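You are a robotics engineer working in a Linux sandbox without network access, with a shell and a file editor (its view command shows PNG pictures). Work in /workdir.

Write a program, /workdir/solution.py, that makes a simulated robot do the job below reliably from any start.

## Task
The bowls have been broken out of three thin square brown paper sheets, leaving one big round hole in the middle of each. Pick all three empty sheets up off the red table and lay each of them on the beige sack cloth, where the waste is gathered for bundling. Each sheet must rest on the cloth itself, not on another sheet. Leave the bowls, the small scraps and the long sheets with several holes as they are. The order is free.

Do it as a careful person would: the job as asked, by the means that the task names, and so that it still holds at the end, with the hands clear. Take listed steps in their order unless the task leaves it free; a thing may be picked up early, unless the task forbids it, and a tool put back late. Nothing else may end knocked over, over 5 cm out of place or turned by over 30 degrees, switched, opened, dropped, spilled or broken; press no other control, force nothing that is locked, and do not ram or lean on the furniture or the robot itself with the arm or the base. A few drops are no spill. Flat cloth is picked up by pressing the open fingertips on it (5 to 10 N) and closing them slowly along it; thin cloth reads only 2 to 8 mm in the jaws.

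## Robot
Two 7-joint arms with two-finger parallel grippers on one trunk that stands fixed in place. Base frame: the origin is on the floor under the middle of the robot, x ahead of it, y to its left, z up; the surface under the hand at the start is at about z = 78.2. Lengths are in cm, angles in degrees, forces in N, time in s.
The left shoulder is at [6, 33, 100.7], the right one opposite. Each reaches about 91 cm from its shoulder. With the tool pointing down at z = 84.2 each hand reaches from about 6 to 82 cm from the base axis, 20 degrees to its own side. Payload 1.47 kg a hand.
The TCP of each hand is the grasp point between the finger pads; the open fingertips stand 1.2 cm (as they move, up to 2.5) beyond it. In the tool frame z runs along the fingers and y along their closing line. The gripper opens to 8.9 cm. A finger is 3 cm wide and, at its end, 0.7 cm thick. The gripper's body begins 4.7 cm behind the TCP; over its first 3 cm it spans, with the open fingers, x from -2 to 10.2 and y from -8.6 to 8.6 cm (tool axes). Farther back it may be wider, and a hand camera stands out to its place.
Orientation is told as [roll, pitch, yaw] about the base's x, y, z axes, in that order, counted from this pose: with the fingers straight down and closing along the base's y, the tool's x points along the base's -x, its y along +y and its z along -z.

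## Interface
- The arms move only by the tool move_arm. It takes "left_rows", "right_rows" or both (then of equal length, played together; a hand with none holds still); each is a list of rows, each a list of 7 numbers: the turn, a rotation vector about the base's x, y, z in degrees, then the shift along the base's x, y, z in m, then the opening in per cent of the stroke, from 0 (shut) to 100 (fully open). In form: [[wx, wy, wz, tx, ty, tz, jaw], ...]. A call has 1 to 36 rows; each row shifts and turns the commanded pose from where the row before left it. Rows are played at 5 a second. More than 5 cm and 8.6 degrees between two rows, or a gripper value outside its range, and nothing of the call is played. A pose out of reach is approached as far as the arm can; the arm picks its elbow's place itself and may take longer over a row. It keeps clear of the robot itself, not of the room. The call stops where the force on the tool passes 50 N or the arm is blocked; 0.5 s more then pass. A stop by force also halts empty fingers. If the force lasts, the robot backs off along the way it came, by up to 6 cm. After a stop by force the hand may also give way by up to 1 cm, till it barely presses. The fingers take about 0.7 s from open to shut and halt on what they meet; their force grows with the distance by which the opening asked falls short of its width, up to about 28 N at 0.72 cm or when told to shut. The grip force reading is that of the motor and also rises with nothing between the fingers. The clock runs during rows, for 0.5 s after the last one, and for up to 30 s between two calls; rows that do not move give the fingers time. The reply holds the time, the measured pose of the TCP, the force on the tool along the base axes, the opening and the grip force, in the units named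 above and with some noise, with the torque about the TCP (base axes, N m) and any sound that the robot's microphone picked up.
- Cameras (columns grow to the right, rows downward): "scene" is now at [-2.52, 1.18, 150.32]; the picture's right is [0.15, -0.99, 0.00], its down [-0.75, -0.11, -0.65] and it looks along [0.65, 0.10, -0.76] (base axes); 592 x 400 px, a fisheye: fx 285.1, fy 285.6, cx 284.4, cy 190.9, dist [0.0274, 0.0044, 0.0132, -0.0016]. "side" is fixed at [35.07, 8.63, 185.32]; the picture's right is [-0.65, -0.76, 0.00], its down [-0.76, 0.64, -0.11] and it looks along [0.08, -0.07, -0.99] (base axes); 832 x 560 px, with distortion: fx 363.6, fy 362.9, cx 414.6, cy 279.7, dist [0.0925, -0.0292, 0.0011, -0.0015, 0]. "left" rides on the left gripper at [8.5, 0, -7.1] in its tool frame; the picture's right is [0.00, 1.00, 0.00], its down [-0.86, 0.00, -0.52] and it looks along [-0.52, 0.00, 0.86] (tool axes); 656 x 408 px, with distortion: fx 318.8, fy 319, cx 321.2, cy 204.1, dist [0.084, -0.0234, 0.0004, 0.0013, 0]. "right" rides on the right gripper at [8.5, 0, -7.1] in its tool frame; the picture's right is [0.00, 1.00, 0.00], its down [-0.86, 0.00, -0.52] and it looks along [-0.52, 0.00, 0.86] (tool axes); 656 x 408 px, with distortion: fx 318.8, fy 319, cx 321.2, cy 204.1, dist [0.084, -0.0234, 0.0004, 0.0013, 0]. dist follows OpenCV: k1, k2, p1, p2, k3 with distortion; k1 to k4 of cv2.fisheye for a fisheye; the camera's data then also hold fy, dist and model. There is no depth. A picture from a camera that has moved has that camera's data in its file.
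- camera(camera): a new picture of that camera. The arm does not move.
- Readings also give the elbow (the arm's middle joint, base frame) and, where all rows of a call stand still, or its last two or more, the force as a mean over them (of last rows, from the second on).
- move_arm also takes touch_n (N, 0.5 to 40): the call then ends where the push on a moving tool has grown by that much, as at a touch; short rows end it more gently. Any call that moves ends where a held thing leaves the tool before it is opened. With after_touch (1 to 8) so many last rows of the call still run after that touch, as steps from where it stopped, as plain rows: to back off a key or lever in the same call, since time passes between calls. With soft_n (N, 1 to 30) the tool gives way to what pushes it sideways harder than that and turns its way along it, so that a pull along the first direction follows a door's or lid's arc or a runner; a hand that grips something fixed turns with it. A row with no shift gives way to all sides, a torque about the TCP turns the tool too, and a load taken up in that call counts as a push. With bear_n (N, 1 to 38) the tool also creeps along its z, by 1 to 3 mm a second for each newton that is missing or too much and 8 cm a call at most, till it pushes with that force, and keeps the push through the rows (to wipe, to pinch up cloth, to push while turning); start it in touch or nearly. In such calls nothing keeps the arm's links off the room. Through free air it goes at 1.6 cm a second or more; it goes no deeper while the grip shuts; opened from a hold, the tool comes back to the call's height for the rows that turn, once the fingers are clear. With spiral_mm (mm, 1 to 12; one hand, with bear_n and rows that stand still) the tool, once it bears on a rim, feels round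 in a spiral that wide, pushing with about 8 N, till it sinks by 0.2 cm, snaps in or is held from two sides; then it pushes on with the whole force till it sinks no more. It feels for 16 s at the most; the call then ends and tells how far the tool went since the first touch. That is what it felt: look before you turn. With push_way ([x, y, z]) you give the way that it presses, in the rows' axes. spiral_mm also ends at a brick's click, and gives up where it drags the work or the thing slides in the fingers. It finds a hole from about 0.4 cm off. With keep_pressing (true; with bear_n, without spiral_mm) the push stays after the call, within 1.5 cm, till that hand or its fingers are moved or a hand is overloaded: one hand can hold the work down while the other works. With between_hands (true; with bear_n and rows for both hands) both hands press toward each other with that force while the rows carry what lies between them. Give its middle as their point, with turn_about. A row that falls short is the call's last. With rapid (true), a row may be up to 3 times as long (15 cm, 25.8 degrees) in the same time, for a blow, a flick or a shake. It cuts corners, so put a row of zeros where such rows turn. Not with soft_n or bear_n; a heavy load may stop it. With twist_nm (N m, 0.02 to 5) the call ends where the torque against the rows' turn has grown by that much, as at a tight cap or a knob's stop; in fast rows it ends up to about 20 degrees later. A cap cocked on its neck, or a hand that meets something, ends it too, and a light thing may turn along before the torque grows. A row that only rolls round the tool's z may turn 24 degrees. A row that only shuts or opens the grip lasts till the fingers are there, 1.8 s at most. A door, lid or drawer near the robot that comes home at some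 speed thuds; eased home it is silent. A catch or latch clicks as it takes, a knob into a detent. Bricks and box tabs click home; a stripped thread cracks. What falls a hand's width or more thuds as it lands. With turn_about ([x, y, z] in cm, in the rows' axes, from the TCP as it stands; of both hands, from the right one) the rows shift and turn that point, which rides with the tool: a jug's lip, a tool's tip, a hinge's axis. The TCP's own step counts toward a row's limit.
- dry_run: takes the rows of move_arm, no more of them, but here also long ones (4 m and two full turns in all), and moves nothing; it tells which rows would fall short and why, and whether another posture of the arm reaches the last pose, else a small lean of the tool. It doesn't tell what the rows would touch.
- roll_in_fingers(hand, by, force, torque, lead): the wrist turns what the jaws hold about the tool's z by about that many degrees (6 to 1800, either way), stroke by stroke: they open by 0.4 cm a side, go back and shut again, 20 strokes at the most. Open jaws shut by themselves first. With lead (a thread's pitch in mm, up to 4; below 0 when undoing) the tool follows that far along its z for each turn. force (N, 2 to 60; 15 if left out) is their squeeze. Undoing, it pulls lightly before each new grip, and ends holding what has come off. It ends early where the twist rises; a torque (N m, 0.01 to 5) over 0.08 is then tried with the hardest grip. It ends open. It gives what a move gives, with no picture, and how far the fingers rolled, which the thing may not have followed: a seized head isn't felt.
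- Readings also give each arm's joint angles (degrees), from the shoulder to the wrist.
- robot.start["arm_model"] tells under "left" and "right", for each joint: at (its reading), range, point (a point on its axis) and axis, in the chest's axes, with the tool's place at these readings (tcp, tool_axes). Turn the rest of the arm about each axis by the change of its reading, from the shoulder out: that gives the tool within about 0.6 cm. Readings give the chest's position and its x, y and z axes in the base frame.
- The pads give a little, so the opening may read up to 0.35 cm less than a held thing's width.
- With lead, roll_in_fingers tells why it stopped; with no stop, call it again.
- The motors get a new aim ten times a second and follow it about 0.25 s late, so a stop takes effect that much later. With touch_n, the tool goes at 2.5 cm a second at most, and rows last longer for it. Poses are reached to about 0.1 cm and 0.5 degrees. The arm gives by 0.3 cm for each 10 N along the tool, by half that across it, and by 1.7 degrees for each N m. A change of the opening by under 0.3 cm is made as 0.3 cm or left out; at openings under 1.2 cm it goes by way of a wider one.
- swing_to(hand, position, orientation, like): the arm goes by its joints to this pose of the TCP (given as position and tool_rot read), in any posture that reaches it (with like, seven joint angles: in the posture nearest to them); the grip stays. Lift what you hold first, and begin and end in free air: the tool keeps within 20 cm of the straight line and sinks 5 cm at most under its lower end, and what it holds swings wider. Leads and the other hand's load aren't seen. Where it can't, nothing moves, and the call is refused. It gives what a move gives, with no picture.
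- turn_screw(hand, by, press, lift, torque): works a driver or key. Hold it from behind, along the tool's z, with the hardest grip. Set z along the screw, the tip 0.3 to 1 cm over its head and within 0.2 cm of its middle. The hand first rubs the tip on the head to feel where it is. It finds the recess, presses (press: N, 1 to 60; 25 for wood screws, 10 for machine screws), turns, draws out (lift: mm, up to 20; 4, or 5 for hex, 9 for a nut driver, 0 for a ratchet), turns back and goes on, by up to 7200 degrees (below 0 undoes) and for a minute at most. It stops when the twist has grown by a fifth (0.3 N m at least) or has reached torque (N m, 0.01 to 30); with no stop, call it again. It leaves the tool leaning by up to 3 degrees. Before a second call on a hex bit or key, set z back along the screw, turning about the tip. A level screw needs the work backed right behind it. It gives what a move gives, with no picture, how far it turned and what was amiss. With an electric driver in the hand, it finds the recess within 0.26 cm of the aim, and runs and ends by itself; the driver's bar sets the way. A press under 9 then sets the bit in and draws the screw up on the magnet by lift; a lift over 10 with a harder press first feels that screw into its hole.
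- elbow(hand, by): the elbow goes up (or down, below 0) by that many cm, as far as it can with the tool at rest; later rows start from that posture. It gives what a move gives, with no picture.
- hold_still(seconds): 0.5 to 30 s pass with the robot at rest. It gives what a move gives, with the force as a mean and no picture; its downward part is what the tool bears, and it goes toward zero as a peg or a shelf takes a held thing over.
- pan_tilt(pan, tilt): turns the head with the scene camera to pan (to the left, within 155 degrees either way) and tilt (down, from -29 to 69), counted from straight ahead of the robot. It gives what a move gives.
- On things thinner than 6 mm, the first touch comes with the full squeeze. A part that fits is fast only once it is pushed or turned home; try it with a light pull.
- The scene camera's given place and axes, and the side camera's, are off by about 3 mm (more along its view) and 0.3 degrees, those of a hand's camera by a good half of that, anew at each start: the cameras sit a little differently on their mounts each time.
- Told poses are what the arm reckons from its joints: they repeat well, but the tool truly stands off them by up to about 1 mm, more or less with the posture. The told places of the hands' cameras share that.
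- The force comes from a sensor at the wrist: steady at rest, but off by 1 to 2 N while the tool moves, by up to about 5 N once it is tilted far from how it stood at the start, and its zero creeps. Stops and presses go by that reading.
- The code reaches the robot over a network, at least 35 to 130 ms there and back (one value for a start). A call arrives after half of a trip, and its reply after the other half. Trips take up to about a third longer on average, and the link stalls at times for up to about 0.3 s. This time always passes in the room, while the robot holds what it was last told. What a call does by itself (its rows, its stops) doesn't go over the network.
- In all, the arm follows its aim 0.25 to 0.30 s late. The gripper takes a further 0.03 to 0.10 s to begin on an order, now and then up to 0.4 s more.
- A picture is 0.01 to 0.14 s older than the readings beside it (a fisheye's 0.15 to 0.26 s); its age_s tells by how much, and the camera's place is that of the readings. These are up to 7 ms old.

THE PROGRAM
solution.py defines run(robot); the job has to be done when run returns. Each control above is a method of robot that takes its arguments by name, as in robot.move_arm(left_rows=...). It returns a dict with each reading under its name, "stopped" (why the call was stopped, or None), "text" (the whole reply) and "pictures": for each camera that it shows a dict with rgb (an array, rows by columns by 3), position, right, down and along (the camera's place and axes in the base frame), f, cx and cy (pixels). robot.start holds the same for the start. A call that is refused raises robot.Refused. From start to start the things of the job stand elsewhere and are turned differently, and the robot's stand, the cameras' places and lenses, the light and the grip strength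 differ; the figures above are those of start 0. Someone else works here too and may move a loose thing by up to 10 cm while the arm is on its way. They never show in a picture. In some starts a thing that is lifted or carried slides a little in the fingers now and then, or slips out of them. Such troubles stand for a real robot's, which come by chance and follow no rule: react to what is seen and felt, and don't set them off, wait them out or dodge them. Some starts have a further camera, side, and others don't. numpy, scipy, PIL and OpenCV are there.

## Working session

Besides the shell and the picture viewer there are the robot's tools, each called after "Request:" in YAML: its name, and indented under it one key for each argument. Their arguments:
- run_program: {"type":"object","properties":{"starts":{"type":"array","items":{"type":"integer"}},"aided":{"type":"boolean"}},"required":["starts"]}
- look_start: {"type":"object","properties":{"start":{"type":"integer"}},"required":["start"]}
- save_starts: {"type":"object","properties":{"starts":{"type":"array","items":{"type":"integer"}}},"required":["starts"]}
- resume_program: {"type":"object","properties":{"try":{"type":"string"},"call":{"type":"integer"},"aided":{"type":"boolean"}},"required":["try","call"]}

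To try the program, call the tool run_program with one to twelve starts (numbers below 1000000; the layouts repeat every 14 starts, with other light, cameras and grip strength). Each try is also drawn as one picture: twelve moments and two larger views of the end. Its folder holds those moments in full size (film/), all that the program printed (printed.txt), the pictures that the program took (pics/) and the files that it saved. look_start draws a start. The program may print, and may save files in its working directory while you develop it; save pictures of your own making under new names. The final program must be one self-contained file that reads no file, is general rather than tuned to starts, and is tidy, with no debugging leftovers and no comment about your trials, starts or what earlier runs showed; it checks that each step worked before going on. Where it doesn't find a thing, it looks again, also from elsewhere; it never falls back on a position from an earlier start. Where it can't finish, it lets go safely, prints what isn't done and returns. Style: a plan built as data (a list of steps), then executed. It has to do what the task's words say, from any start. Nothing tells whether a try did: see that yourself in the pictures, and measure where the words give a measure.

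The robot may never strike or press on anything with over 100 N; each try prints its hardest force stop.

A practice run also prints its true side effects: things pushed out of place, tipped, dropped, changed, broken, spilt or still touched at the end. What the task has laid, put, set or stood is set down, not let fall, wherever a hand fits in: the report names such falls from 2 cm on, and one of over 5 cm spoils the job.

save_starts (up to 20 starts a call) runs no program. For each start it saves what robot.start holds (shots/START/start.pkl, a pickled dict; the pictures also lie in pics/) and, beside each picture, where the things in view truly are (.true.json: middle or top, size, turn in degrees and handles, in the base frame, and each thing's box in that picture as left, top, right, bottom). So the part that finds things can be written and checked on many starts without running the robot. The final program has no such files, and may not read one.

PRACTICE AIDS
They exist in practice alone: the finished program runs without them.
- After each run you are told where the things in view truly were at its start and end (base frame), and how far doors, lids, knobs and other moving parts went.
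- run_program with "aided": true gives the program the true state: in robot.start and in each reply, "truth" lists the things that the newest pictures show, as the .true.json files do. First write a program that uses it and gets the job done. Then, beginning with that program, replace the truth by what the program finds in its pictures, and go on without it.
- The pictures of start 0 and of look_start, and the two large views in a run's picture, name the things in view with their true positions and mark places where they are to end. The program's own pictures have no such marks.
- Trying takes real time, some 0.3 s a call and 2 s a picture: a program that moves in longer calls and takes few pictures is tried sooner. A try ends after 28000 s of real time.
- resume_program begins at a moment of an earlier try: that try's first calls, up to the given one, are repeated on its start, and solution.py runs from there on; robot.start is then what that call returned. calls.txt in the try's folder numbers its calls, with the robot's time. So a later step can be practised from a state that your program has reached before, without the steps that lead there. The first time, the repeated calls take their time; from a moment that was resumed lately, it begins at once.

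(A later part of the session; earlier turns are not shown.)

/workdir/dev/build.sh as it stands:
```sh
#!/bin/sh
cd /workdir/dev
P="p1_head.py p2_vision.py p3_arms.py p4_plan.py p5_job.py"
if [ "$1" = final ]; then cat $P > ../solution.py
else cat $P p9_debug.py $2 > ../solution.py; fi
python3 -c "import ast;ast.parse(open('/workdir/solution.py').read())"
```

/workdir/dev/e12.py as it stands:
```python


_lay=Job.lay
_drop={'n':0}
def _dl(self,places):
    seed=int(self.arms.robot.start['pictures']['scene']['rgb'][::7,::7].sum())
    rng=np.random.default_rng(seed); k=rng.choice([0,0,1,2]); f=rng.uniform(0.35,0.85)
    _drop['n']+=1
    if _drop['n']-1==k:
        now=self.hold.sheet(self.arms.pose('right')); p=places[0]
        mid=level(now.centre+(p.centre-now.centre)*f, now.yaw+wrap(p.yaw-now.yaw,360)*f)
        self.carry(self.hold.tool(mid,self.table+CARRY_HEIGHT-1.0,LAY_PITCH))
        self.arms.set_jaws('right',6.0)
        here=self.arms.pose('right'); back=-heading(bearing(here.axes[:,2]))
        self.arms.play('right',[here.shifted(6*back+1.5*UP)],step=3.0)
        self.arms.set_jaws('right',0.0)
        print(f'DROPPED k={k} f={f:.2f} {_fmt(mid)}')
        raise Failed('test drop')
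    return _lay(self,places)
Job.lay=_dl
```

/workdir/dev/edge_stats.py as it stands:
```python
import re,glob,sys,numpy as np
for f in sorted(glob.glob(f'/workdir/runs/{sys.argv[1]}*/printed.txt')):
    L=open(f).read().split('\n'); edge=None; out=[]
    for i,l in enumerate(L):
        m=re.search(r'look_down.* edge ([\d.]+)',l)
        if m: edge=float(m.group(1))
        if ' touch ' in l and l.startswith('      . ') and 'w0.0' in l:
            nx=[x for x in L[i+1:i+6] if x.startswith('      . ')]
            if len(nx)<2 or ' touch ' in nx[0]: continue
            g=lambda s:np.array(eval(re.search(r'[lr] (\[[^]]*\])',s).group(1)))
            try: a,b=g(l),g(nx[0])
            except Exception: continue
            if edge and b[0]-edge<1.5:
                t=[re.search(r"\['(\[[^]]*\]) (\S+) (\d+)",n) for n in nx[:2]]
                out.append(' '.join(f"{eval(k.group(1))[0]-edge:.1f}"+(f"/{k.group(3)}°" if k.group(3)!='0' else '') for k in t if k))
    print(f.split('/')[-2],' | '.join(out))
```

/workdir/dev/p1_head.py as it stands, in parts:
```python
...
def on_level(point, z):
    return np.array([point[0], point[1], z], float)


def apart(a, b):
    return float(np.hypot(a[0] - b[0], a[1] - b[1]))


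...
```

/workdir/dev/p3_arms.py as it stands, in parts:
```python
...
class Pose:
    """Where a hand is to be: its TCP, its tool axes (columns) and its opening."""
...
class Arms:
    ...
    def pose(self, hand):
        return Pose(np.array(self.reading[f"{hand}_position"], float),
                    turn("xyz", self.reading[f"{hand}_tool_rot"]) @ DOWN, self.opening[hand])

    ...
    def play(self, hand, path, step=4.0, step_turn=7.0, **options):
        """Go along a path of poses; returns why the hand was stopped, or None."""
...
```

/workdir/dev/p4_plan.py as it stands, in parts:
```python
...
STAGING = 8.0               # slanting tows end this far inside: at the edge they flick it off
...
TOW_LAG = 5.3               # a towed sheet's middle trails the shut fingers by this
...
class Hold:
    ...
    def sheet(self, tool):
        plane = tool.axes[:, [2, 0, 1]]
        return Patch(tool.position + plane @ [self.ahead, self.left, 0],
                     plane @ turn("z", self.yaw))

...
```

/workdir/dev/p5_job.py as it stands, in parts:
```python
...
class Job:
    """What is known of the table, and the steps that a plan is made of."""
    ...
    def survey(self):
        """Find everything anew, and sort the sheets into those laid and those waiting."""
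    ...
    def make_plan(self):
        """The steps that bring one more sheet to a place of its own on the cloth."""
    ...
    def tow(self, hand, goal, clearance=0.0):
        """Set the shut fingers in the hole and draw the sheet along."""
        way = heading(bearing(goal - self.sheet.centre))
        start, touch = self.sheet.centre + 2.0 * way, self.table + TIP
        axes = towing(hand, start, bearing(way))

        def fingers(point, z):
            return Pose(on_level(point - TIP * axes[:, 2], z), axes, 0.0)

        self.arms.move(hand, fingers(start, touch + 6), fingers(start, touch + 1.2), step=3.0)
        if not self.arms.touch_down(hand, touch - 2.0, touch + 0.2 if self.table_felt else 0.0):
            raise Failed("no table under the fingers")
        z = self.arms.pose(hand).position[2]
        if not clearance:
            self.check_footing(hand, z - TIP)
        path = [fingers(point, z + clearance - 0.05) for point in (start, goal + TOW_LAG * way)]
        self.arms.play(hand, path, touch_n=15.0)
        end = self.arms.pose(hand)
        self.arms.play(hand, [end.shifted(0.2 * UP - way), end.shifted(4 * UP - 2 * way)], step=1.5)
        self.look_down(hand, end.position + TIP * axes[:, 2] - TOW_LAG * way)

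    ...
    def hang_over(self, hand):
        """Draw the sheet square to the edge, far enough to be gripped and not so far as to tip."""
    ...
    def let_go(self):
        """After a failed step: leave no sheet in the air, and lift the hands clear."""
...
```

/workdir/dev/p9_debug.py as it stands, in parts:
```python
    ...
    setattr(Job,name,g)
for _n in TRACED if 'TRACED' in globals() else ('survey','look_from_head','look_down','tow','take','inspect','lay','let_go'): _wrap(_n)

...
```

Request:
run_program:
  starts: [6,3,12,8]
  aided: true

```text
start 6: the program ran to its end; ended at 244 s after 179 calls; force stops 0; side effects: none; picture: runs/026_start6/film.png
truly, at the start (base frame, cm): pressed paper sheet middle [39.3, 20.0, 78.5], turned -90.0 degrees; sack cloth middle [80.7, -25.9, 79.0], its own corners [[69.3, 5.0, 78.3], [54.2, -39.8, 78.5], [91.3, -57.5, 79.4], [107.5, -9.9, 78.8]], 94% lying open; pressed paper sheet middle [37.8, -4.3, 78.4], turned 171.0 degrees; pressed paper sheet middle [39.2, -41.3, 78.5], turned 170.0 degrees; paper offcut middle [61.3, 21.8, 78.7], turned -89.0 degrees; paper offcut middle [64.6, 19.4, 78.5], turned -86.0 degrees; paper offcut middle [60.2, 27.3, 78.5], turned -90.0 degrees; paper offcut middle [65.1, 23.7, 78.7], turned -90.0 degrees; long paper trimming middle [63.6, 26.0, 79.2], its own corners [[56.8, 31.6, 79.0], [60.0, 27.0, 79.6], [71.0, 21.0, 78.5], [57.9, 32.5, 78.9]], 100% lying open; paper offcut middle [62.4, 28.0, 78.7], turned -90.0 degrees; paper offcut middle [63.4, 27.4, 78.9], turned -89.0 degrees; paper offcut middle [62.0, 31.6, 80.9], turned -99.0 degrees; paper offcut middle [70.4, 26.3, 80.6], turned -90.0 degrees; paper offcut middle [61.6, 32.9, 78.4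], turned -90.0 degrees
truly, at the end (base frame, cm): pressed paper sheet middle [32.6, 19.3, 78.5], turned -87.0 degrees; sack cloth middle [80.7, -25.9, 79.0], its own corners [[69.3, 5.0, 78.3], [54.2, -39.8, 78.5], [91.3, -57.5, 79.4], [107.5, -9.9, 78.8]], 94% lying open; pressed paper sheet middle [37.8, -4.3, 78.4], turned 171.0 degrees; pressed paper sheet middle [39.2, -41.3, 78.5], turned 170.0 degrees; paper offcut middle [61.3, 21.8, 78.7], turned -89.0 degrees; paper offcut middle [60.2, 27.3, 78.5], turned -90.0 degrees; paper offcut middle [62.4, 28.0, 78.7], turned -90.0 degrees; long paper trimming middle [63.6, 26.0, 79.2], its own corners [[56.8, 31.6, 79.0], [60.0, 27.0, 79.6], [71.0, 21.0, 78.5], [57.9, 32.5, 78.9]], 100% lying open; paper offcut middle [62.0, 31.6, 80.9], turned -99.0 degrees; paper offcut middle [64.6, 19.4, 78.5], turned -86.0 degrees; large carrier bag middle [42.5, -75.7, 78.2], its own corners [[30.5, -60.0, 78.2], [30.5, -92.0, 78.2], [54.5, -92.0, 78.2], [54.5, -60.0, 78.4]], 100% lying open; paper offcut middle [65.1, 23.7, 78.7], turned -90.0 degrees; paper offcut middle [63.4, 27.4, 78.9], turned -89.0 degrees; paper offcut middle [61.6, 32.9, 78.4], turned -90.0 degrees
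truly, parts that move: kitchen scale tare button slides from 0 (shut) to 2 (open) mm: -0 at the start, -0 to -0 on the way, -0 at the end
9, -47, -35, 155, -26, 68, -126]  ['[32.6, 19.3, 78.5] -87.0 0']
      . 224.5 lS [29.84, 19.18, 97.22] [0.0, -0.1, 0.1] F[-0.3, -0.4, -0.4] w8.87 q[70, -48, -32, 149, -24, 75, -126]  ['[32.6, 19.3, 78.5] -87.0 0']
      TRUTH left [((32.6, 19.3, 78.5), -87.0, 0), ((37.8, -4.3, 78.4), 171.0, 0), ((39.2, -41.3, 78.5), 170.0, 0)] [[80.7, -25.9, 79.0]]
 224.5 look_down [] ->  P(32.8,19.4,78.5 y3 t0) edge 29.52 table 78.20 dry=0
 224.5 tow [] ->   dry=0
      BACK
      . 226.6 l [34.68, 19.07, 81.82] [0.2, 0.0, -7.6] F[-0.4, -0.7, -0.3] w0.0 q[79, -22, -58, 157, -30, 39, -140]  ['[32.6, 19.3, 78.5] -87.0 0']
      . 228.4 l [34.72, 19.08, 80.61] [0.1, -0.1, -7.6] F[-0.4, -0.3, 0.8] w0.0 q[81, -19, -60, 158, -29, 35, -141] touch ['[32.6, 19.3, 78.5] -87.0 0']
      . 230.1 l [35.6, 18.93, 80.62] [0.1, -0.2, -7.6] F[0.2, -0.7, 1.5] w0.0 q[83, -17, -62, 156, -27, 35, -143] touch ['[32.6, 19.3, 78.5] -87.0 0']
      . 231.5 l [33.6, 19.19, 84.61] [-0.1, 0.1, -7.6] F[-0.1, -0.4, -0.2] w0.0 q[74, -30, -51, 157, -32, 47, -137]  ['[32.6, 19.3, 78.5] -87.0 0']
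      . 232.7 l [33.59, 19.25, 93.18] [-0.2, 0.2, -7.6] F[-0.2, -0.4, -0.4] w8.87 q[72, -40, -41, 149, -27, 66, -137]  ['[32.6, 19.3, 78.5] -87.0 0']
      . 233.8 lS [27.33, 19.58, 97.18] [-0.1, -0.2, -0.3] F[-0.1, -0.3, -0.3] w8.87 q[69, -53, -28, 153, -23, 78, -124]  ['[32.6, 19.3, 78.5] -87.0 0']
 233.8 look_down [] ->  P(32.7,19.4,78.5 y3 t0) edge 29.44 table 78.20 dry=0
 233.8 tow [] ->   dry=0
      CYCLE
      BACK
      . 236.1 l [34.6, 18.72, 81.77] [0.4, 0.3, -23.0] F[-0.2, -0.2, 0.1] w0.0 q[85, -24, -62, 156, -34, 41, -151]  ['[32.6, 19.3, 78.5] -87.0 0']
      . 237.9 l [34.57, 18.65, 80.6] [0.3, 0.1, -23.0] F[-0.3, -0.2, 0.0] w0.0 q[86, -21, -64, 157, -33, 37, -152] touch ['[32.6, 19.3, 78.5] -87.0 0']
      . 239.3 l [34.71, 18.56, 80.64] [-0.2, -0.1, -23.5] F[-0.1, -0.6, -0.5] w0.0 q[87, -21, -65, 157, -33, 36, -153] touch ['[32.6, 19.3, 78.5] -87.0 0']
      . 240.8 l [32.86, 19.41, 84.59] [-0.1, -0.1, -23.5] F[-0.2, -0.8, -0.3] w0.0 q[77, -34, -53, 158, -36, 49, -150]  ['[32.6, 19.3, 78.5] -87.0 0']
      . 242.0 l [32.83, 19.33, 93.21] [-0.5, 0.1, -23.4] F[-0.2, -0.3, -0.6] w8.87 q[75, -44, -43, 150, -30, 68, -150]  ['[32.6, 19.3, 78.5] -87.0 0']
      . 243.3 lS [26.84, 20.67, 97.23] [0.2, 0.0, 0.0] F[-0.3, -0.5, -0.1] w8.87 q[68, -55, -28, 153, -23, 80, -125]  ['[32.6, 19.3, 78.5] -87.0 0']
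 243.3 look_down [] ->  P(32.7,19.4,78.5 y3 t0) edge 29.48 table 78.20 dry=0
 243.3 tow [] ->   dry=0

start 3: the program crashed; ended at 60 s after 37 calls; force stops 0; side effects: pressed sheet is still touched; picture: runs/026_start3/film.png
truly, at the start (base frame, cm): pressed paper sheet middle [39.0, 35.5, 78.5], turned -35.0 degrees; sack cloth middle [80.7, -25.9, 79.0], its own corners [[69.3, 5.0, 78.3], [54.2, -39.8, 78.5], [91.3, -57.5, 79.4], [107.5, -9.9, 78.8]], 94% lying open; pressed paper sheet middle [40.6, 0.3, 78.4], turned -56.0 degrees; pressed paper sheet middle [41.5, -27.2, 78.5], turned -46.0 degrees; paper offcut middle [61.3, 21.8, 78.7], turned -89.0 degrees; paper offcut middle [60.2, 27.3, 78.5], turned -90.0 degrees; paper offcut middle [64.6, 19.4, 78.5], turned -86.0 degrees; long paper trimming middle [63.6, 26.0, 79.2], its own corners [[56.8, 31.6, 79.0], [60.0, 27.0, 79.6], [71.0, 21.0, 78.5], [57.9, 32.5, 78.9]], 100% lying open; paper offcut middle [65.1, 23.7, 78.7], turned -90.0 degrees; paper offcut middle [62.4, 28.0, 78.7], turned -90.0 degrees; paper offcut middle [63.4, 27.4, 78.9], turned -89.0 degrees; paper offcut middle [62.0, 31.6, 80.9], turned -99.0 degrees; paper offcut middle [61.6, 32.9, 78.4], turned -90.0 degrees; paper offcut middle [70.4, 26.3, 80.6], turned -90.0 degrees; foil paper bowl middle [70.9, 36.2, 79.9], turned -60.0 degrees; long paper trimming middle [74.6, 32.7, 81.6], its own corners [[73.2, 39.4, 80.7], [70.4, 28.7, 81.7], [76.2, 27.4, 82.0], [75.9, 36.2, 81.4]], 100% lying open
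truly, at the end (base frame, cm): pressed paper sheet middle [39.0, 35.5, 78.5], turned -35.0 degrees; sack cloth middle [80.7, -25.9, 79.0], its own corners [[69.3, 5.0, 78.3], [54.2, -39.8, 78.5], [91.3, -57.5, 79.4], [107.5, -9.9, 78.8]], 94% lying open; pressed paper sheet middle [39.5, 3.1, 78.4], turned -58.0 degrees; pressed paper sheet middle [41.5, -27.2, 78.5], turned -46.0 degrees; paper offcut middle [61.3, 21.8, 78.7], turned -89.0 degrees; paper offcut middle [64.6, 19.4, 78.5], turned -86.0 degrees; paper offcut middle [60.2, 27.3, 78.5], turned -90.0 degrees; paper offcut middle [65.1, 23.7, 78.7], turned -90.0 degrees; long paper trimming middle [63.6, 26.0, 79.2], its own corners [[56.8, 31.6, 79.0], [60.0, 27.0, 79.6], [71.0, 21.0, 78.5], [57.9, 32.5, 78.9]], 100% lying open; paper offcut middle [62.4, 28.0, 78.7], turned -90.0 degrees; paper offcut middle [63.4, 27.4, 78.9], turned -89.0 degrees; kitchen scale tare button middle [34.4, 68.5, 80.1], slid to -0.0 (shut 0.0, open 0.2); paper offcut middle [62.0, 31.6, 80.9], turned -99.0 degrees; paper offcut middle [61.6, 32.9, 78.4], turned -90.0 degrees; paper offcut middle [70.4, 26.3, 80.6], turned -90.0 degrees; kitchen scale middle [43.0, 74.0, 79.1], turned -90.0 degrees
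truly, parts that move: kitchen scale tare button slides from 0 (shut) to 2 (open) mm: -0 at the start, -0 to -0 on the way, -0 at the end
31 t0) edge 29.50 table 78.22 dry=0
  44.0 tow [] ->   dry=0
      BACK
      . 46.0 r [34.83, 8.18, 81.85] [0.2, 0.1, 14.4] F[0.2, 0.2, 0.2] w0.0 q[70, 19, -16, 120, 8, 42, -145]  ['[32.8, 8.1, 78.4] -58.0 0']
      . 47.8 r [34.89, 8.23, 80.62] [0.2, 0.1, 14.4] F[-0.2, 0.2, 0.8] w0.0 q[70, 20, -15, 120, 8, 40, -146] touch ['[32.8, 8.1, 78.4] -58.0 0']
      . 52.0 r [42.87, 10.32, 80.64] [-0.2, 0.2, 14.4] F[-0.9, -0.3, 2.9] w0.0 q[62, 31, -14, 103, 10, 47, -151]  ['[37.6, 9.4, 78.4] -59.0 0']
      . 53.5 r [40.94, 9.76, 84.51] [-0.3, 0.2, 14.4] F[-0.2, 0.0, 0.0] w0.0 q[66, 25, -17, 106, 9, 51, -150]  ['[37.6, 9.4, 78.4] -59.0 0']
      . 54.7 r [40.88, 9.86, 93.28] [-0.2, 0.0, 14.5] F[-0.2, -0.3, -0.2] w8.88 q[65, 18, -16, 100, 5, 62, -147]  ['[37.6, 9.4, 78.4] -59.0 0']
      . 55.9 rS [34.69, 8.99, 97.2] [0.1, -0.3, 0.2] F[0.0, 0.0, 0.5] w8.88 q[70, 7, -15, 108, 2, 65, -126]  ['[37.6, 9.4, 78.4] -59.0 0']
      TRUTH right [((37.6, 9.4, 78.4), -59.0, 0), ((39.0, 35.5, 78.5), -35.0, 0), ((41.5, -27.2, 78.5), -46.0, 0)] [[80.7, -25.9, 79.0]]
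  55.9 look_down [] ->  P(37.7,9.1,78.5 y31 t0) edge 29.50 table 78.22 dry=0
  55.9 tow [] ->   dry=0
      CYCLE
      . 57.9 r [35.77, 9.11, 81.89] [-0.1, 0.4, -0.3] F[0.0, 0.0, 0.5] w0.0 q[66, 21, -12, 117, 6, 44, -130]  ['[39.5, 3.1, 78.4] -58.0 0']
      . 59.7 r [35.7, 9.14, 80.73] [-0.1, 0.3, -0.2] F[-0.1, -0.1, 0.8] w0.0 q[68, 22, -14, 117, 8, 42, -131] touch ['[39.5, 3.1, 78.4] -58.0 0']
      TRUTH right [((39.0, 35.5, 78.5), -35.0, 0), ((39.5, 3.1, 78.4), -58.0, 0), ((41.5, -27.2, 78.5), -46.0, 0)] [[80.7, -25.9, 79.0]]
Traceback (most recent call last):
  File "solution.py", line 1029, in run
    print('      CYCLE'); job.hang_over(hand); print('      BACK')
                          ~~~~~~~~~~~~~^^^^^^
  File "solution.py", line 854, in hang_over
    self.tow(hand, spot)
    ~~~~~~~~^^^^^^^^^^^^
  File "solution.py", line 998, in g
    r=f(self,*a,**k)
  File "solution.py", line 832, in tow
    self.check_footing(hand, z - TIP)
    ~~~~~~~~~~~~~~~~~~^^^^^^^^^^^^^^^
  File "solution.py", line 841, in check_footing
    self.check_sheet(hand)
    ~~~~~~~~~~~~~~~~^^^^^^
  File "solution.py", line 746, in check_sheet
    raise Failed("the sheet has moved")
<run_path>.Failed: the sheet has moved

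start 12: the program ran to its end; ended at 265 s after 187 calls; force stops 0; side effects: none; picture: runs/026_start12/film.png
truly, at the start (base frame, cm): pressed paper sheet middle [41.3, 24.5, 78.5], turned 14.0 degrees; sack cloth middle [80.7, -30.9, 79.0], its own corners [[69.3, 0.1, 78.3], [54.2, -44.8, 78.5], [91.3, -62.5, 79.4], [107.5, -14.9, 78.8]], 94% lying open; pressed paper sheet middle [41.0, -12.9, 78.4], turned 25.0 degrees; pressed paper sheet middle [37.8, -50.3, 78.5], turned -106.0 degrees; paper offcut middle [61.3, 16.8, 78.7], turned -89.0 degrees; paper offcut middle [64.6, 14.5, 78.5], turned -86.0 degrees; paper offcut middle [65.1, 18.7, 78.7], turned -90.0 degrees; paper offcut middle [60.2, 22.3, 78.5], turned -90.0 degrees; long paper trimming middle [63.6, 21.0, 79.2], its own corners [[56.8, 26.6, 79.0], [60.0, 22.0, 79.6], [71.0, 16.0, 78.5], [57.9, 27.5, 78.9]], 100% lying open; paper offcut middle [63.4, 22.4, 78.9], turned -89.0 degrees; paper offcut middle [62.3, 23.0, 78.7], turned -90.0 degrees; paper offcut middle [62.0, 26.6, 80.9], turned -99.0 degrees; paper offcut middle [70.4, 21.3, 80.6], turned -90.0 degrees; paper offcut middle [61.6, 27.9, 78.4], turned -90.0 degrees; long paper trimming middle [74.6, 27.7, 81.6], its own corners [[73.1, 34.4, 80.7], [70.4, 23.7, 81.7], [76.2, 22.4, 82.0], [75.9, 31.3, 81.4]], 100% lying open; foil paper bowl middle [70.9, 31.2, 79.9], turned -60.0 degrees
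truly, at the end (base frame, cm): pressed paper sheet middle [32.8, 13.5, 78.5], turned 11.0 degrees; sack cloth middle [80.7, -30.9, 79.0], its own corners [[69.3, 0.1, 78.3], [54.2, -44.8, 78.5], [91.3, -62.5, 79.4], [107.5, -14.9, 78.8]], 94% lying open; pressed paper sheet middle [41.0, -12.9, 78.4], turned 25.0 degrees; pressed paper sheet middle [37.8, -50.3, 78.5], turned -106.0 degrees; paper offcut middle [61.3, 16.8, 78.7], turned -89.0 degrees; paper offcut middle [60.2, 22.3, 78.5], turned -90.0 degrees; paper offcut middle [62.3, 23.0, 78.7], turned -90.0 degrees; long paper trimming middle [63.6, 21.0, 79.2], its own corners [[56.8, 26.6, 79.0], [60.0, 22.0, 79.6], [71.0, 16.0, 78.5], [57.9, 27.5, 78.9]], 100% lying open; paper offcut middle [62.0, 26.6, 80.9], turned -99.0 degrees; paper offcut middle [64.6, 14.5, 78.5], turned -86.0 degrees; paper offcut middle [65.1, 18.7, 78.7], turned -90.0 degrees; paper offcut middle [63.4, 22.4, 78.9], turned -89.0 degrees; paper offcut middle [61.6, 27.9, 78.4], turned -90.0 degrees; large carrier bag middle [42.5, -80.7, 78.2], its own corners [[30.5, -65.0, 78.2], [30.5, -97.0, 78.2], [54.5, -97.0, 78.2], [54.5, -65.0, 78.4]], 100% lying open
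truly, parts that move: kitchen scale tare button slides from 0 (shut) to 2 (open) mm: -0 at the start, -0 to -0 on the way, -0 at the end
 -0.3] F[0.1, -0.3, 0.0] w8.88 q[75, -37, -32, 151, -21, 63, -122]  ['[32.8, 13.5, 78.5] 11.0 0']
      . 246.4 lS [29.86, 13.54, 97.23] [0.0, 0.0, -0.3] F[0.4, -0.2, 0.0] w8.88 q[75, -38, -30, 145, -19, 70, -123]  ['[32.8, 13.5, 78.5] 11.0 0']
      TRUTH left [((32.8, 13.5, 78.5), 11.0, 0), ((37.8, -50.3, 78.5), -106.0, 0), ((41.0, -12.9, 78.4), 25.0, 0)] [[80.7, -30.9, 79.0]]
 246.4 look_down [] ->  P(33.1,13.7,78.5 y11 t0) edge 29.52 table 78.22 dry=0
 246.4 tow [] ->   dry=0
      BACK
      . 248.3 l [35.1, 13.44, 81.79] [0.2, 0.0, -8.4] F[0.2, -0.2, 0.5] w0.0 q[83, -10, -51, 152, -14, 35, -144]  ['[32.8, 13.5, 78.5] 11.0 0']
      . 250.1 l [35.09, 13.45, 80.62] [0.1, -0.1, -8.4] F[0.3, -0.2, 0.4] w0.0 q[84, -7, -52, 153, -11, 32, -146] touch ['[32.8, 13.5, 78.5] 11.0 0']
      . 251.8 l [36.28, 13.12, 80.63] [0.1, -0.1, -8.9] F[1.1, -0.3, 1.8] w0.0 q[85, -4, -53, 151, -7, 32, -150] touch ['[32.8, 13.5, 78.5] 11.0 0']
      . 253.2 l [34.23, 13.48, 84.56] [0.0, 0.0, -8.9] F[0.3, -0.2, 0.3] w0.0 q[79, -18, -46, 152, -19, 42, -140]  ['[32.8, 13.5, 78.5] 11.0 0']
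      . 254.4 l [34.17, 13.49, 93.31] [-0.3, -0.2, -8.9] F[0.2, -0.1, 0.3] w8.88 q[76, -29, -38, 144, -20, 60, -137]  ['[32.8, 13.5, 78.5] 11.0 0']
      . 255.5 lS [28.07, 13.92, 97.23] [0.0, 0.0, -0.2] F[0.7, -0.3, -0.1] w8.88 q[75, -42, -28, 147, -19, 72, -121]  ['[32.8, 13.5, 78.5] 11.0 0']
 255.5 look_down [] ->  P(33.1,13.7,78.5 y11 t0) edge 29.51 table 78.22 dry=0
 255.5 tow [] ->   dry=0
      CYCLE
      BACK
      . 257.7 l [34.93, 12.81, 81.81] [0.3, 0.1, -24.6] F[0.1, -0.4, -0.4] w0.0 q[89, -11, -55, 152, -16, 36, -158]  ['[32.8, 13.5, 78.5] 11.0 0']
      . 259.5 l [34.89, 12.81, 80.62] [0.2, 0.0, -24.6] F[0.4, 0.0, 0.9] w0.0 q[90, -8, -57, 152, -12, 33, -160] touch ['[32.8, 13.5, 78.5] 11.0 0']
      . 261.1 l [35.75, 12.48, 80.63] [-0.2, -0.1, -24.6] F[0.4, -0.2, 0.7] w0.0 q[92, -5, -58, 151, -8, 32, -164] touch ['[32.8, 13.5, 78.5] 11.0 0']
      . 262.5 l [33.94, 13.35, 84.59] [-0.2, -0.2, -24.6] F[0.4, -0.5, 0.2] w0.0 q[83, -20, -50, 152, -22, 43, -153]  ['[32.8, 13.5, 78.5] 11.0 0']
      . 263.7 l [33.97, 13.34, 93.28] [-0.5, -0.1, -24.6] F[0.3, -0.1, 0.1] w8.88 q[80, -31, -41, 144, -22, 61, -151]  ['[32.8, 13.5, 78.5] 11.0 0']
      . 265.1 lS [27.96, 14.72, 97.28] [0.0, -0.2, 0.1] F[0.5, -0.1, 0.1] w8.88 q[74, -43, -28, 148, -20, 72, -121]  ['[32.8, 13.5, 78.5] 11.0 0']
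 265.1 look_down [] ->  P(33.1,13.7,78.5 y11 t0) edge 29.56 table 78.22 dry=0
 265.1 tow [] ->   dry=0

start 8: the program crashed; ended at 30 s after 14 calls; force stops 0; side effects: pressed sheet is still touched; picture: runs/026_start8/film.png
truly, at the start (base frame, cm): pressed paper sheet middle [33.6, 22.9, 78.5], turned -158.0 degrees; sack cloth middle [75.7, -25.9, 79.0], its own corners [[64.3, 5.0, 78.3], [49.2, -39.8, 78.5], [86.3, -57.5, 79.4], [102.5, -9.9, 78.8]], 94% lying open; pressed paper sheet middle [37.2, -1.9, 78.4], turned 74.0 degrees; pressed paper sheet middle [36.2, -37.8, 78.5], turned 14.0 degrees; mobile phone middle [71.7, -62.8, 78.6], turned -114.0 degrees; paper offcut middle [56.3, 21.8, 78.7], turned -89.0 degrees; paper offcut middle [59.6, 19.4, 78.5], turned -86.0 degrees; paper offcut middle [60.1, 23.7, 78.7], turned -90.0 degrees; paper offcut middle [55.2, 27.3, 78.5], turned -90.0 degrees; long paper trimming middle [58.6, 26.0, 79.2], its own corners [[51.8, 31.6, 79.0], [55.0, 27.0, 79.6], [66.0, 21.0, 78.5], [52.9, 32.5, 78.9]], 100% lying open; large carrier bag middle [37.5, -75.7, 78.2], its own corners [[25.5, -60.0, 78.2], [25.5, -92.0, 78.2], [49.5, -92.0, 78.2], [49.5, -60.0, 78.4]], 100% lying open; paper offcut middle [58.4, 27.4, 78.9], turned -89.0 degrees; paper offcut middle [57.4, 28.0, 78.7], turned -90.0 degrees; earphone cord middle [70.7, -72.5, 78.3]; paper offcut middle [57.0, 31.6, 80.9], turned -99.0 degrees; paper offcut middle [65.4, 26.3, 80.6], turned -90.0 degrees
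truly, at the end (base frame, cm): pressed paper sheet middle [37.7, 27.5, 78.7], turned -158.0 degrees; sack cloth middle [75.7, -25.9, 79.0], its own corners [[64.3, 5.0, 78.3], [49.2, -39.8, 78.5], [86.3, -57.5, 79.4], [102.5, -9.9, 78.8]], 94% lying open; pressed paper sheet middle [37.2, -1.9, 78.4], turned 74.0 degrees; pressed paper sheet middle [36.2, -37.8, 78.5], turned 14.0 degrees; paper offcut middle [56.3, 21.8, 78.7], turned -89.0 degrees; long paper trimming middle [58.6, 26.0, 79.2], its own corners [[51.8, 31.6, 79.0], [55.0, 27.0, 79.6], [66.0, 21.0, 78.5], [52.9, 32.5, 78.9]], 100% lying open; paper offcut middle [60.1, 23.7, 78.7], turned -90.0 degrees; paper offcut middle [58.4, 27.4, 78.9], turned -89.0 degrees; paper offcut middle [57.0, 31.6, 80.9], turned -99.0 degrees; paper offcut middle [65.4, 26.3, 80.6], turned -90.0 degrees; foil paper bowl middle [65.9, 36.2, 79.9], turned -60.0 degrees; long paper trimming middle [69.6, 32.7, 81.6], its own corners [[68.2, 39.4, 80.7], [65.4, 28.7, 81.7], [71.2, 27.4, 82.0], [70.9, 36.2, 81.4]], 100% lying open; large carrier bag middle [37.5, -75.7, 78.2], its own corners [[25.5, -60.0, 78.2], [25.5, -92.0, 78.2], [49.5, -92.0, 78.2], [49.5, -60.0, 78.4]], 100% lying open; paper offcut middle [72.7, 32.7, 81.7], turned -93.0 degrees
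truly, parts that move: kitchen scale tare button slides from 0 (shut) to 2 (open) mm: -0 at the start, -0 to -0 on the way, -0 at the end
89 q[47, -88, -35, 122, -52, 133, -176]  
      . 9.8 rS [18.03, -60.01, 108.01] [0.2, -0.1, 0.1] F[-0.1, 0.2, 0.0] w8.89 q[47, -89, -35, 121, -52, 133, -175]  
      TRUTH scene [((33.6, 22.9, 78.5), -158.0, 0), ((36.2, -37.8, 78.5), 14.0, 0), ((37.2, -1.9, 78.4), 74.0, 0)] [[75.7, -25.9, 79.0]]
      . 15.3 rS [55.64, -17.71, 118.13] [-0.1, -6.0, -20.4] F[-0.1, 0.0, -1.1] w8.89 q[32, 9, -16, 72, -1, 95, -143]  
  15.3 survey [] ->  laid [] waiting [P(36.4,-37.2,78.5 y13 t0) P(33.7,22.9,78.5 y23 t0) P(37.5,-1.5,78.5 y-16 t0)] cloth P(75.4,-25.9,78.7 y-19 t0 h19.8,24.9) edge [-0.0, 24.81] gaps [] margins [] dry=0
      . 21.9 rS [17.97, -59.99, 107.97] [0.2, 0.0, -0.1] F[0.1, 0.1, 0.2] w8.89 q[47, -88, -35, 122, -52, 133, -175]  
      . 23.8 lS [30.67, 22.89, 97.15] [0.2, 0.2, -0.1] F[0.5, 0.2, 0.3] w8.89 q[67, -52, -35, 150, -28, 79, -130]  ['[33.6, 22.9, 78.5] -158.0 0']
  23.8 look_down [] ->  P(33.7,22.9,78.5 y23 t0) edge 24.45 table 78.20 dry=0
      . 27.2 l [33.14, 21.1, 81.83] [0.0, -0.2, 72.8] F[-0.1, -0.1, 0.0] w0.0 q[54, -20, -33, 162, -19, 36, -70]  ['[36.9, 26.7, 78.5] -158.0 0']
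      . 28.9 l [33.14, 21.0, 80.88] [-0.2, -0.1, 72.7] F[-0.2, -0.6, 1.3] w0.0 q[54, -18, -34, 163, -19, 34, -70] touch ['[37.7, 27.5, 78.8] -158.0 2']
      . 30.0 l [33.15, 21.0, 80.88] [-0.2, -0.2, 72.7] F[-0.1, -0.5, 0.8] w0.0 q[54, -18, -34, 163, -19, 34, -70] touch ['[37.7, 27.5, 78.8] -158.0 2']
      TRUTH left [((36.2, -37.8, 78.5), 14.0, 0), ((37.2, -1.9, 78.4), 74.0, 0), ((37.7, 27.5, 78.8), -158.0, 2)] [[75.7, -25.9, 79.0]]
Traceback (most recent call last):
  File "solution.py", line 1025, in run
    step(**a)
    ~~~~^^^^^
  File "solution.py", line 807, in slide
    self.tow(hand, self.sheet.centre + (goal - self.sheet.centre) / np.ceil(distance / LEG))
    ~~~~~~~~^^^^^^^^^^^^^^^^^^^^^^^^^^^^^^^^^^^^^^^^^^^^^^^^^^^^^^^^^^^^^^^^^^^^^^^^^^^^^^^^
  File "solution.py", line 998, in g
    r=f(self,*a,**k)
  File "solution.py", line 832, in tow
    self.check_footing(hand, z - TIP)
    ~~~~~~~~~~~~~~~~~~^^^^^^^^^^^^^^^
  File "solution.py", line 841, in check_footing
    self.check_sheet(hand)
    ~~~~~~~~~~~~~~~~^^^^^^
  File "solution.py", line 746, in check_sheet
    raise Failed("the sheet has moved")
<run_path>.Failed: the sheet has moved
```

```bash
cd /workdir/dev; python3 edge_stats.py 026
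```

```text
026_start12 3.3 3.3 | 3.4 3.3 | 3.3 3.3 | 3.3 3.3 | 3.3 3.3 | 3.3 3.3 | 3.4 3.3
026_start3 3.3 3.3
026_start6 4.8/8° 4.9 | 3.2 3.2 | 4.8/6° 4.9 | 3.1 3.1 | 3.2 3.2 | 3.1 3.1
026_start8 
```

```bash
cd /workdir/dev; python3 - <<'E'
def sub(f,a,b):
    s=open(f).read()
    assert s.count(a)==1,(f,a,s.count(a))
    open(f,'w').write(s.replace(a,b))
f='p5_job.py'
sub(f,'''        path = [fingers(point, z + clearance - 0.05) for point in (start, goal + TOW_LAG * way)]
        self.arms.play(hand, path, touch_n=15.0)
        end = self.arms.pose(hand)
''','''        stop = goal + TOW_LAG * way
        for press in (0.05, 0.0, -0.05):        # less each time that the fingertips dig in
            now, height = self.arms.pose(hand), z + clearance - press
            path = [Pose(on_level(now.position, height), axes, 0.0), fingers(stop, height)]
            if not self.arms.play(hand, path, step=max(0.25, apart(start, stop) / 33), touch_n=15.0):
                break
        end = self.arms.pose(hand)
''')
E
cat > e15.py <<'E'


def _run(robot):
    job=Job(robot); rng=np.random.default_rng(1); n=0
    while n<12:
      try:
        job.survey(); plan=job.make_plan()
        for step,a in plan:
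            if step.__name__=='hang_over': break
            step(**a)
        hand=plan[1][1]['hand']; y0=job.sheet.centre[1]
        while n<12:
            n+=1
            print('      CYCLE'); job.hang_over(hand); print('      BACK')
            job.tow(hand,np.array([np.polyval(job.edge,y0)+STAGING+rng.uniform(-1,1.5),y0+rng.uniform(-1.5,1.5),78.45]))
      except Failed as e:
        print('Looking again',e); n+=1; job.let_go()
E
./build.sh debug e15.py
```

```text
(no output)
```

Request:
run_program:
  starts: [6,3,8]
  aided: true

```text
start 6: the program ran to its end; ended at 417 s after 227 calls; force stops 0; side effects: none; picture: runs/027_start6/film.png
truly, at the start (base frame, cm): pressed paper sheet middle [39.3, 20.0, 78.5], turned -90.0 degrees; sack cloth middle [80.7, -25.9, 79.0], its own corners [[69.3, 5.0, 78.3], [54.2, -39.8, 78.5], [91.3, -57.5, 79.4], [107.5, -9.9, 78.8]], 94% lying open; pressed paper sheet middle [37.8, -4.3, 78.4], turned 171.0 degrees; pressed paper sheet middle [39.2, -41.3, 78.5], turned 170.0 degrees; paper offcut middle [61.3, 21.8, 78.7], turned -89.0 degrees; paper offcut middle [64.6, 19.4, 78.5], turned -86.0 degrees; paper offcut middle [60.2, 27.3, 78.5], turned -90.0 degrees; paper offcut middle [65.1, 23.7, 78.7], turned -90.0 degrees; long paper trimming middle [63.6, 26.0, 79.2], its own corners [[56.8, 31.6, 79.0], [60.0, 27.0, 79.6], [71.0, 21.0, 78.5], [57.9, 32.5, 78.9]], 100% lying open; paper offcut middle [62.4, 28.0, 78.7], turned -90.0 degrees; paper offcut middle [63.4, 27.4, 78.9], turned -89.0 degrees; paper offcut middle [62.0, 31.6, 80.9], turned -99.0 degrees; paper offcut middle [70.4, 26.3, 80.6], turned -90.0 degrees; paper offcut middle [61.6, 32.9, 78.4], turned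 -90.0 degrees
truly, at the end (base frame, cm): pressed paper sheet middle [36.8, 19.2, 78.5], turned -87.0 degrees; sack cloth middle [80.7, -25.9, 79.0], its own corners [[69.3, 5.0, 78.3], [54.2, -39.8, 78.5], [91.3, -57.5, 79.4], [107.5, -9.9, 78.8]], 94% lying open; pressed paper sheet middle [37.8, -4.3, 78.4], turned 171.0 degrees; pressed paper sheet middle [39.2, -41.3, 78.5], turned 170.0 degrees; paper offcut middle [61.3, 21.8, 78.7], turned -89.0 degrees; paper offcut middle [60.2, 27.3, 78.5], turned -90.0 degrees; paper offcut middle [62.4, 28.0, 78.7], turned -90.0 degrees; long paper trimming middle [63.6, 26.0, 79.2], its own corners [[56.8, 31.6, 79.0], [60.0, 27.0, 79.6], [71.0, 21.0, 78.5], [57.9, 32.5, 78.9]], 100% lying open; paper offcut middle [64.6, 19.4, 78.5], turned -86.0 degrees; paper offcut middle [62.0, 31.6, 80.9], turned -99.0 degrees; paper offcut middle [65.1, 23.7, 78.7], turned -90.0 degrees; paper offcut middle [63.4, 27.4, 78.9], turned -89.0 degrees; paper offcut middle [61.6, 32.9, 78.4], turned -90.0 degrees; paper offcut middle [70.4, 26.3, 80.6], turned -90.0 degrees; large carrier bag middle [42.5, -75.7, 78.2], its own corners [[30.5, -60.0, 78.2], [30.5, -92.0, 78.2], [54.5, -92.0, 78.2], [54.5, -60.0, 78.4]], 100% lying open; foil paper bowl middle [70.9, 36.2, 79.9], turned -60.0 degrees
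truly, parts that move: kitchen scale tare button slides from 0 (shut) to 2 (open) mm: -0 at the start, -0 to -0 on the way, -0 at the end

start 3: the program ran to its end; ended at 408 s after 210 calls; force stops 0; side effects: none; picture: runs/027_start3/film.png
truly, at the start (base frame, cm): pressed paper sheet middle [39.0, 35.5, 78.5], turned -35.0 degrees; sack cloth middle [80.7, -25.9, 79.0], its own corners [[69.3, 5.0, 78.3], [54.2, -39.8, 78.5], [91.3, -57.5, 79.4], [107.5, -9.9, 78.8]], 94% lying open; pressed paper sheet middle [40.6, 0.3, 78.4], turned -56.0 degrees; pressed paper sheet middle [41.5, -27.2, 78.5], turned -46.0 degrees; paper offcut middle [61.3, 21.8, 78.7], turned -89.0 degrees; paper offcut middle [60.2, 27.3, 78.5], turned -90.0 degrees; paper offcut middle [64.6, 19.4, 78.5], turned -86.0 degrees; long paper trimming middle [63.6, 26.0, 79.2], its own corners [[56.8, 31.6, 79.0], [60.0, 27.0, 79.6], [71.0, 21.0, 78.5], [57.9, 32.5, 78.9]], 100% lying open; paper offcut middle [65.1, 23.7, 78.7], turned -90.0 degrees; paper offcut middle [62.4, 28.0, 78.7], turned -90.0 degrees; paper offcut middle [63.4, 27.4, 78.9], turned -89.0 degrees; paper offcut middle [62.0, 31.6, 80.9], turned -99.0 degrees; paper offcut middle [61.6, 32.9, 78.4], turned -90.0 degrees; paper offcut middle [70.4, 26.3, 80.6], turned -90.0 degrees; foil paper bowl middle [70.9, 36.2, 79.9], turned -60.0 degrees; long paper trimming middle [74.6, 32.7, 81.6], its own corners [[73.2, 39.4, 80.7], [70.4, 28.7, 81.7], [76.2, 27.4, 82.0], [75.9, 36.2, 81.4]], 100% lying open
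truly, at the end (base frame, cm): pressed paper sheet middle [39.0, 35.5, 78.5], turned -35.0 degrees; sack cloth middle [80.7, -25.9, 79.0], its own corners [[69.3, 5.0, 78.3], [54.2, -39.8, 78.5], [91.3, -57.5, 79.4], [107.5, -9.9, 78.8]], 94% lying open; pressed paper sheet middle [37.7, 9.3, 78.4], turned -53.0 degrees; pressed paper sheet middle [41.5, -27.2, 78.5], turned -46.0 degrees; kitchen scale tare button middle [34.4, 68.5, 80.1], slid to -0.0 (shut 0.0, open 0.2); paper offcut middle [61.3, 21.8, 78.7], turned -89.0 degrees; paper offcut middle [64.6, 19.4, 78.5], turned -86.0 degrees; paper offcut middle [60.2, 27.3, 78.5], turned -90.0 degrees; paper offcut middle [65.1, 23.7, 78.7], turned -90.0 degrees; long paper trimming middle [63.6, 26.0, 79.2], its own corners [[56.8, 31.6, 79.0], [60.0, 27.0, 79.6], [71.0, 21.0, 78.5], [57.9, 32.5, 78.9]], 100% lying open; paper offcut middle [62.4, 28.0, 78.7], turned -90.0 degrees; paper offcut middle [63.4, 27.4, 78.9], turned -89.0 degrees; paper offcut middle [62.0, 31.6, 80.9], turned -99.0 degrees; kitchen scale middle [43.0, 74.0, 79.1], turned -90.0 degrees; paper offcut middle [61.6, 32.9, 78.4], turned -90.0 degrees; paper offcut middle [70.4, 26.3, 80.6], turned -90.0 degrees
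truly, parts that move: kitchen scale tare button slides from 0 (shut) to 2 (open) mm: -0 at the start, -0 to -0 on the way, -0 at the end

start 8: the program ran to its end; ended at 403 s after 211 calls; force stops 0; side effects: none; picture: runs/027_start8/film.png
truly, at the start (base frame, cm): pressed paper sheet middle [33.6, 22.9, 78.5], turned -158.0 degrees; sack cloth middle [75.7, -25.9, 79.0], its own corners [[64.3, 5.0, 78.3], [49.2, -39.8, 78.5], [86.3, -57.5, 79.4], [102.5, -9.9, 78.8]], 94% lying open; pressed paper sheet middle [37.2, -1.9, 78.4], turned 74.0 degrees; pressed paper sheet middle [36.2, -37.8, 78.5], turned 14.0 degrees; mobile phone middle [71.7, -62.8, 78.6], turned -114.0 degrees; paper offcut middle [56.3, 21.8, 78.7], turned -89.0 degrees; paper offcut middle [59.6, 19.4, 78.5], turned -86.0 degrees; paper offcut middle [60.1, 23.7, 78.7], turned -90.0 degrees; paper offcut middle [55.2, 27.3, 78.5], turned -90.0 degrees; long paper trimming middle [58.6, 26.0, 79.2], its own corners [[51.8, 31.6, 79.0], [55.0, 27.0, 79.6], [66.0, 21.0, 78.5], [52.9, 32.5, 78.9]], 100% lying open; large carrier bag middle [37.5, -75.7, 78.2], its own corners [[25.5, -60.0, 78.2], [25.5, -92.0, 78.2], [49.5, -92.0, 78.2], [49.5, -60.0, 78.4]], 100% lying open; paper offcut middle [58.4, 27.4, 78.9], turned -89.0 degrees; paper offcut middle [57.4, 28.0, 78.7], turned -90.0 degrees; earphone cord middle [70.7, -72.5, 78.3]; paper offcut middle [57.0, 31.6, 80.9], turned -99.0 degrees; paper offcut middle [65.4, 26.3, 80.6], turned -90.0 degrees
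truly, at the end (base frame, cm): pressed paper sheet middle [32.9, 21.6, 78.5], turned -167.0 degrees; sack cloth middle [75.7, -25.9, 79.0], its own corners [[64.3, 5.0, 78.3], [49.2, -39.8, 78.5], [86.3, -57.5, 79.4], [102.5, -9.9, 78.8]], 94% lying open; pressed paper sheet middle [37.2, -1.9, 78.4], turned 74.0 degrees; pressed paper sheet middle [36.2, -37.8, 78.5], turned 14.0 degrees; paper offcut middle [56.3, 21.8, 78.7], turned -89.0 degrees; paper offcut middle [55.2, 27.3, 78.5], turned -90.0 degrees; paper offcut middle [57.4, 28.0, 78.7], turned -90.0 degrees; long paper trimming middle [58.6, 26.0, 79.2], its own corners [[51.8, 31.6, 79.0], [55.0, 27.0, 79.6], [66.0, 21.0, 78.5], [52.9, 32.5, 78.9]], 100% lying open; paper offcut middle [57.0, 31.6, 80.9], turned -99.0 degrees; paper offcut middle [58.4, 27.4, 78.9], turned -89.0 degrees; paper offcut middle [60.1, 23.7, 78.7], turned -90.0 degrees; paper offcut middle [59.6, 19.4, 78.5], turned -86.0 degrees; paper offcut middle [56.6, 32.9, 78.4], turned -90.0 degrees; paper offcut middle [65.4, 26.3, 80.6], turned -90.0 degrees; large carrier bag middle [37.5, -75.7, 78.2], its own corners [[25.5, -60.0, 78.2], [25.5, -92.0, 78.2], [49.5, -92.0, 78.2], [49.5, -60.0, 78.4]], 100% lying open; foil paper bowl middle [65.9, 36.2, 79.9], turned -60.0 degrees
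truly, parts that move: kitchen scale tare button slides from 0 (shut) to 2 (open) mm: -0 at the start, -0 to -0 on the way, -0 at the end
```

```bash
cd /workdir/dev; python3 edge_stats.py 027; for d in ../runs/027*; do echo $d $(grep -c ' tow \[' $d/printed.txt) tows, $(grep -c ' touch ' $d/printed.txt) touches; done; grep -A7 BACK ../runs/027_start6/printed.txt | grep w0.0 | sed -E 's/q\[[^]]*\]//' | cut -c1-140 | head -18
```

```text
027_start3 3.2 3.1 | 3.0 3.0 | 2.9 2.9 | 3.1 3.1 | 3.3 3.3 | 3.4 3.3 | 3.3 3.3 | 3.0 3.0 | 3.0 3.0 | 3.3 3.3 | 3.0 3.0 | 3.3 3.3
027_start6 3.2 3.2 | 3.3 3.3 | 3.2 3.2 | 3.3 3.3 | 3.3 3.3 | 3.3 3.3 | 4.9/6° 4.9 | 3.2 3.1 | 3.0 3.0 | 3.0 3.0 | 3.2 3.2 | 3.2 3.2 | 3.3 3.3
027_start8 3.4 3.2 | 3.0 3.0 | 3.4 3.4 | 3.2 3.2 | 3.0 3.0 | 3.3 3.2 | 3.4 3.4 | 2.9 2.9 | 3.4 3.4 | 3.0 3.0 | 3.4 3.3 | 3.3 3.3
../runs/027_start3 25 tows, 26 touches
../runs/027_start6 26 tows, 35 touches
../runs/027_start8 25 tows, 26 touches
      . 51.6 l [34.95, 18.6, 81.84] [0.2, -0.2, 15.5] F[-0.2, 0.1, 0.0] w0.0   ['[32.8, 18.0, 78.5] -90.0 0']
      . 53.4 l [35.0, 18.56, 80.62] [0.1, -0.2, 15.5] F[0.3, -0.2, 0.4] w0.0  touch ['[32.8, 18.0, 78.5] -90.0 0']
      . 61.0 l [42.88, 20.87, 80.6] [-0.1, 0.1, 15.3] F[-3.1, -0.6, 4.9] w0.0   ['[37.7, 19.2, 78.5] -90.0 0']
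      . 62.4 l [41.01, 20.3, 84.58] [-0.2, 0.0, 15.3] F[0.6, 0.2, -0.6] w0.0   ['[37.8, 19.2, 78.5] -90.0 0']
      . 82.1 l [35.11, 19.44, 81.83] [-0.1, 0.2, -0.3] F[-0.1, -0.8, 0.1] w0.0   ['[32.9, 19.3, 78.5] -88.0 0']
      . 83.9 l [35.15, 19.42, 80.62] [-0.1, 0.1, -0.3] F[0.1, -0.1, 0.3] w0.0  touch ['[32.9, 19.3, 78.5] -88.0 0']
      . 89.3 l [40.0, 19.34, 80.62] [-0.2, 0.1, -0.3] F[0.3, -0.2, 0.3] w0.0  touch ['[34.8, 19.3, 78.5] -89.0 0']
      . 91.5 l [41.18, 19.41, 80.59] [0.3, 0.1, -0.3] F[-0.1, 0.2, 0.6] w0.0  touch ['[36.0, 19.3, 78.5] -89.0 0']
      . 93.1 l [42.1, 19.37, 80.64] [-0.2, -0.4, -0.3] F[-0.2, -0.4, -0.2] w0.0   ['[36.7, 19.3, 78.5] -90.0 0']
      . 94.6 l [40.18, 19.35, 84.64] [-0.2, -0.2, -0.5] F[0.1, 0.1, -0.3] w0.0   ['[36.7, 19.3, 78.5] -90.0 0']
      . 113.3 l [34.63, 18.87, 81.77] [0.0, 0.1, -21.6] F[-0.1, 0.0, 0.0] w0.0   ['[32.7, 19.5, 78.5] -88.0 0']
      . 115.3 l [34.65, 18.84, 80.6] [-0.1, -0.1, -21.6] F[-0.2, -0.3, 0.1] w0.0  touch ['[32.7, 19.5, 78.5] -88.0 0']
      . 122.8 l [42.22, 15.86, 80.6] [0.1, 0.1, -21.8] F[-0.9, 0.3, 1.4] w0.0   ['[37.2, 17.8, 78.5] -90.0 0']
      . 124.3 l [40.4, 16.57, 84.53] [0.1, -0.1, -21.9] F[-0.2, -0.5, -0.5] w0.0   ['[37.2, 17.8, 78.5] -90.0 0']
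      . 143.8 l [34.9, 17.91, 81.74] [0.1, -0.1, -2.8] F[-0.3, -0.1, -0.3] w0.0   ['[32.8, 18.0, 78.5] -88.0 0']
      . 145.6 l [34.94, 17.9, 80.59] [0.1, -0.2, -2.9] F[0.0, 0.1, 0.5] w0.0  touch ['[32.8, 18.0, 78.5] -88.0 0']
      . 153.2 l [43.8, 17.59, 80.61] [0.0, 0.0, -3.3] F[-2.0, 0.0, 4.4] w0.0   ['[38.4, 17.6, 78.5] -89.0 0']
      . 154.6 l [41.77, 17.68, 84.55] [0.0, -0.1, -3.3] F[-0.3, -0.1, -0.5] w0.0   ['[38.4, 17.6, 78.5] -89.0 0']
```

```bash
cd /workdir/dev; sed -i "s/'lay','let_go')/'lay','shift')/" p9_debug.py; ./build.sh debug e12.py
```

```text
(no output)
```

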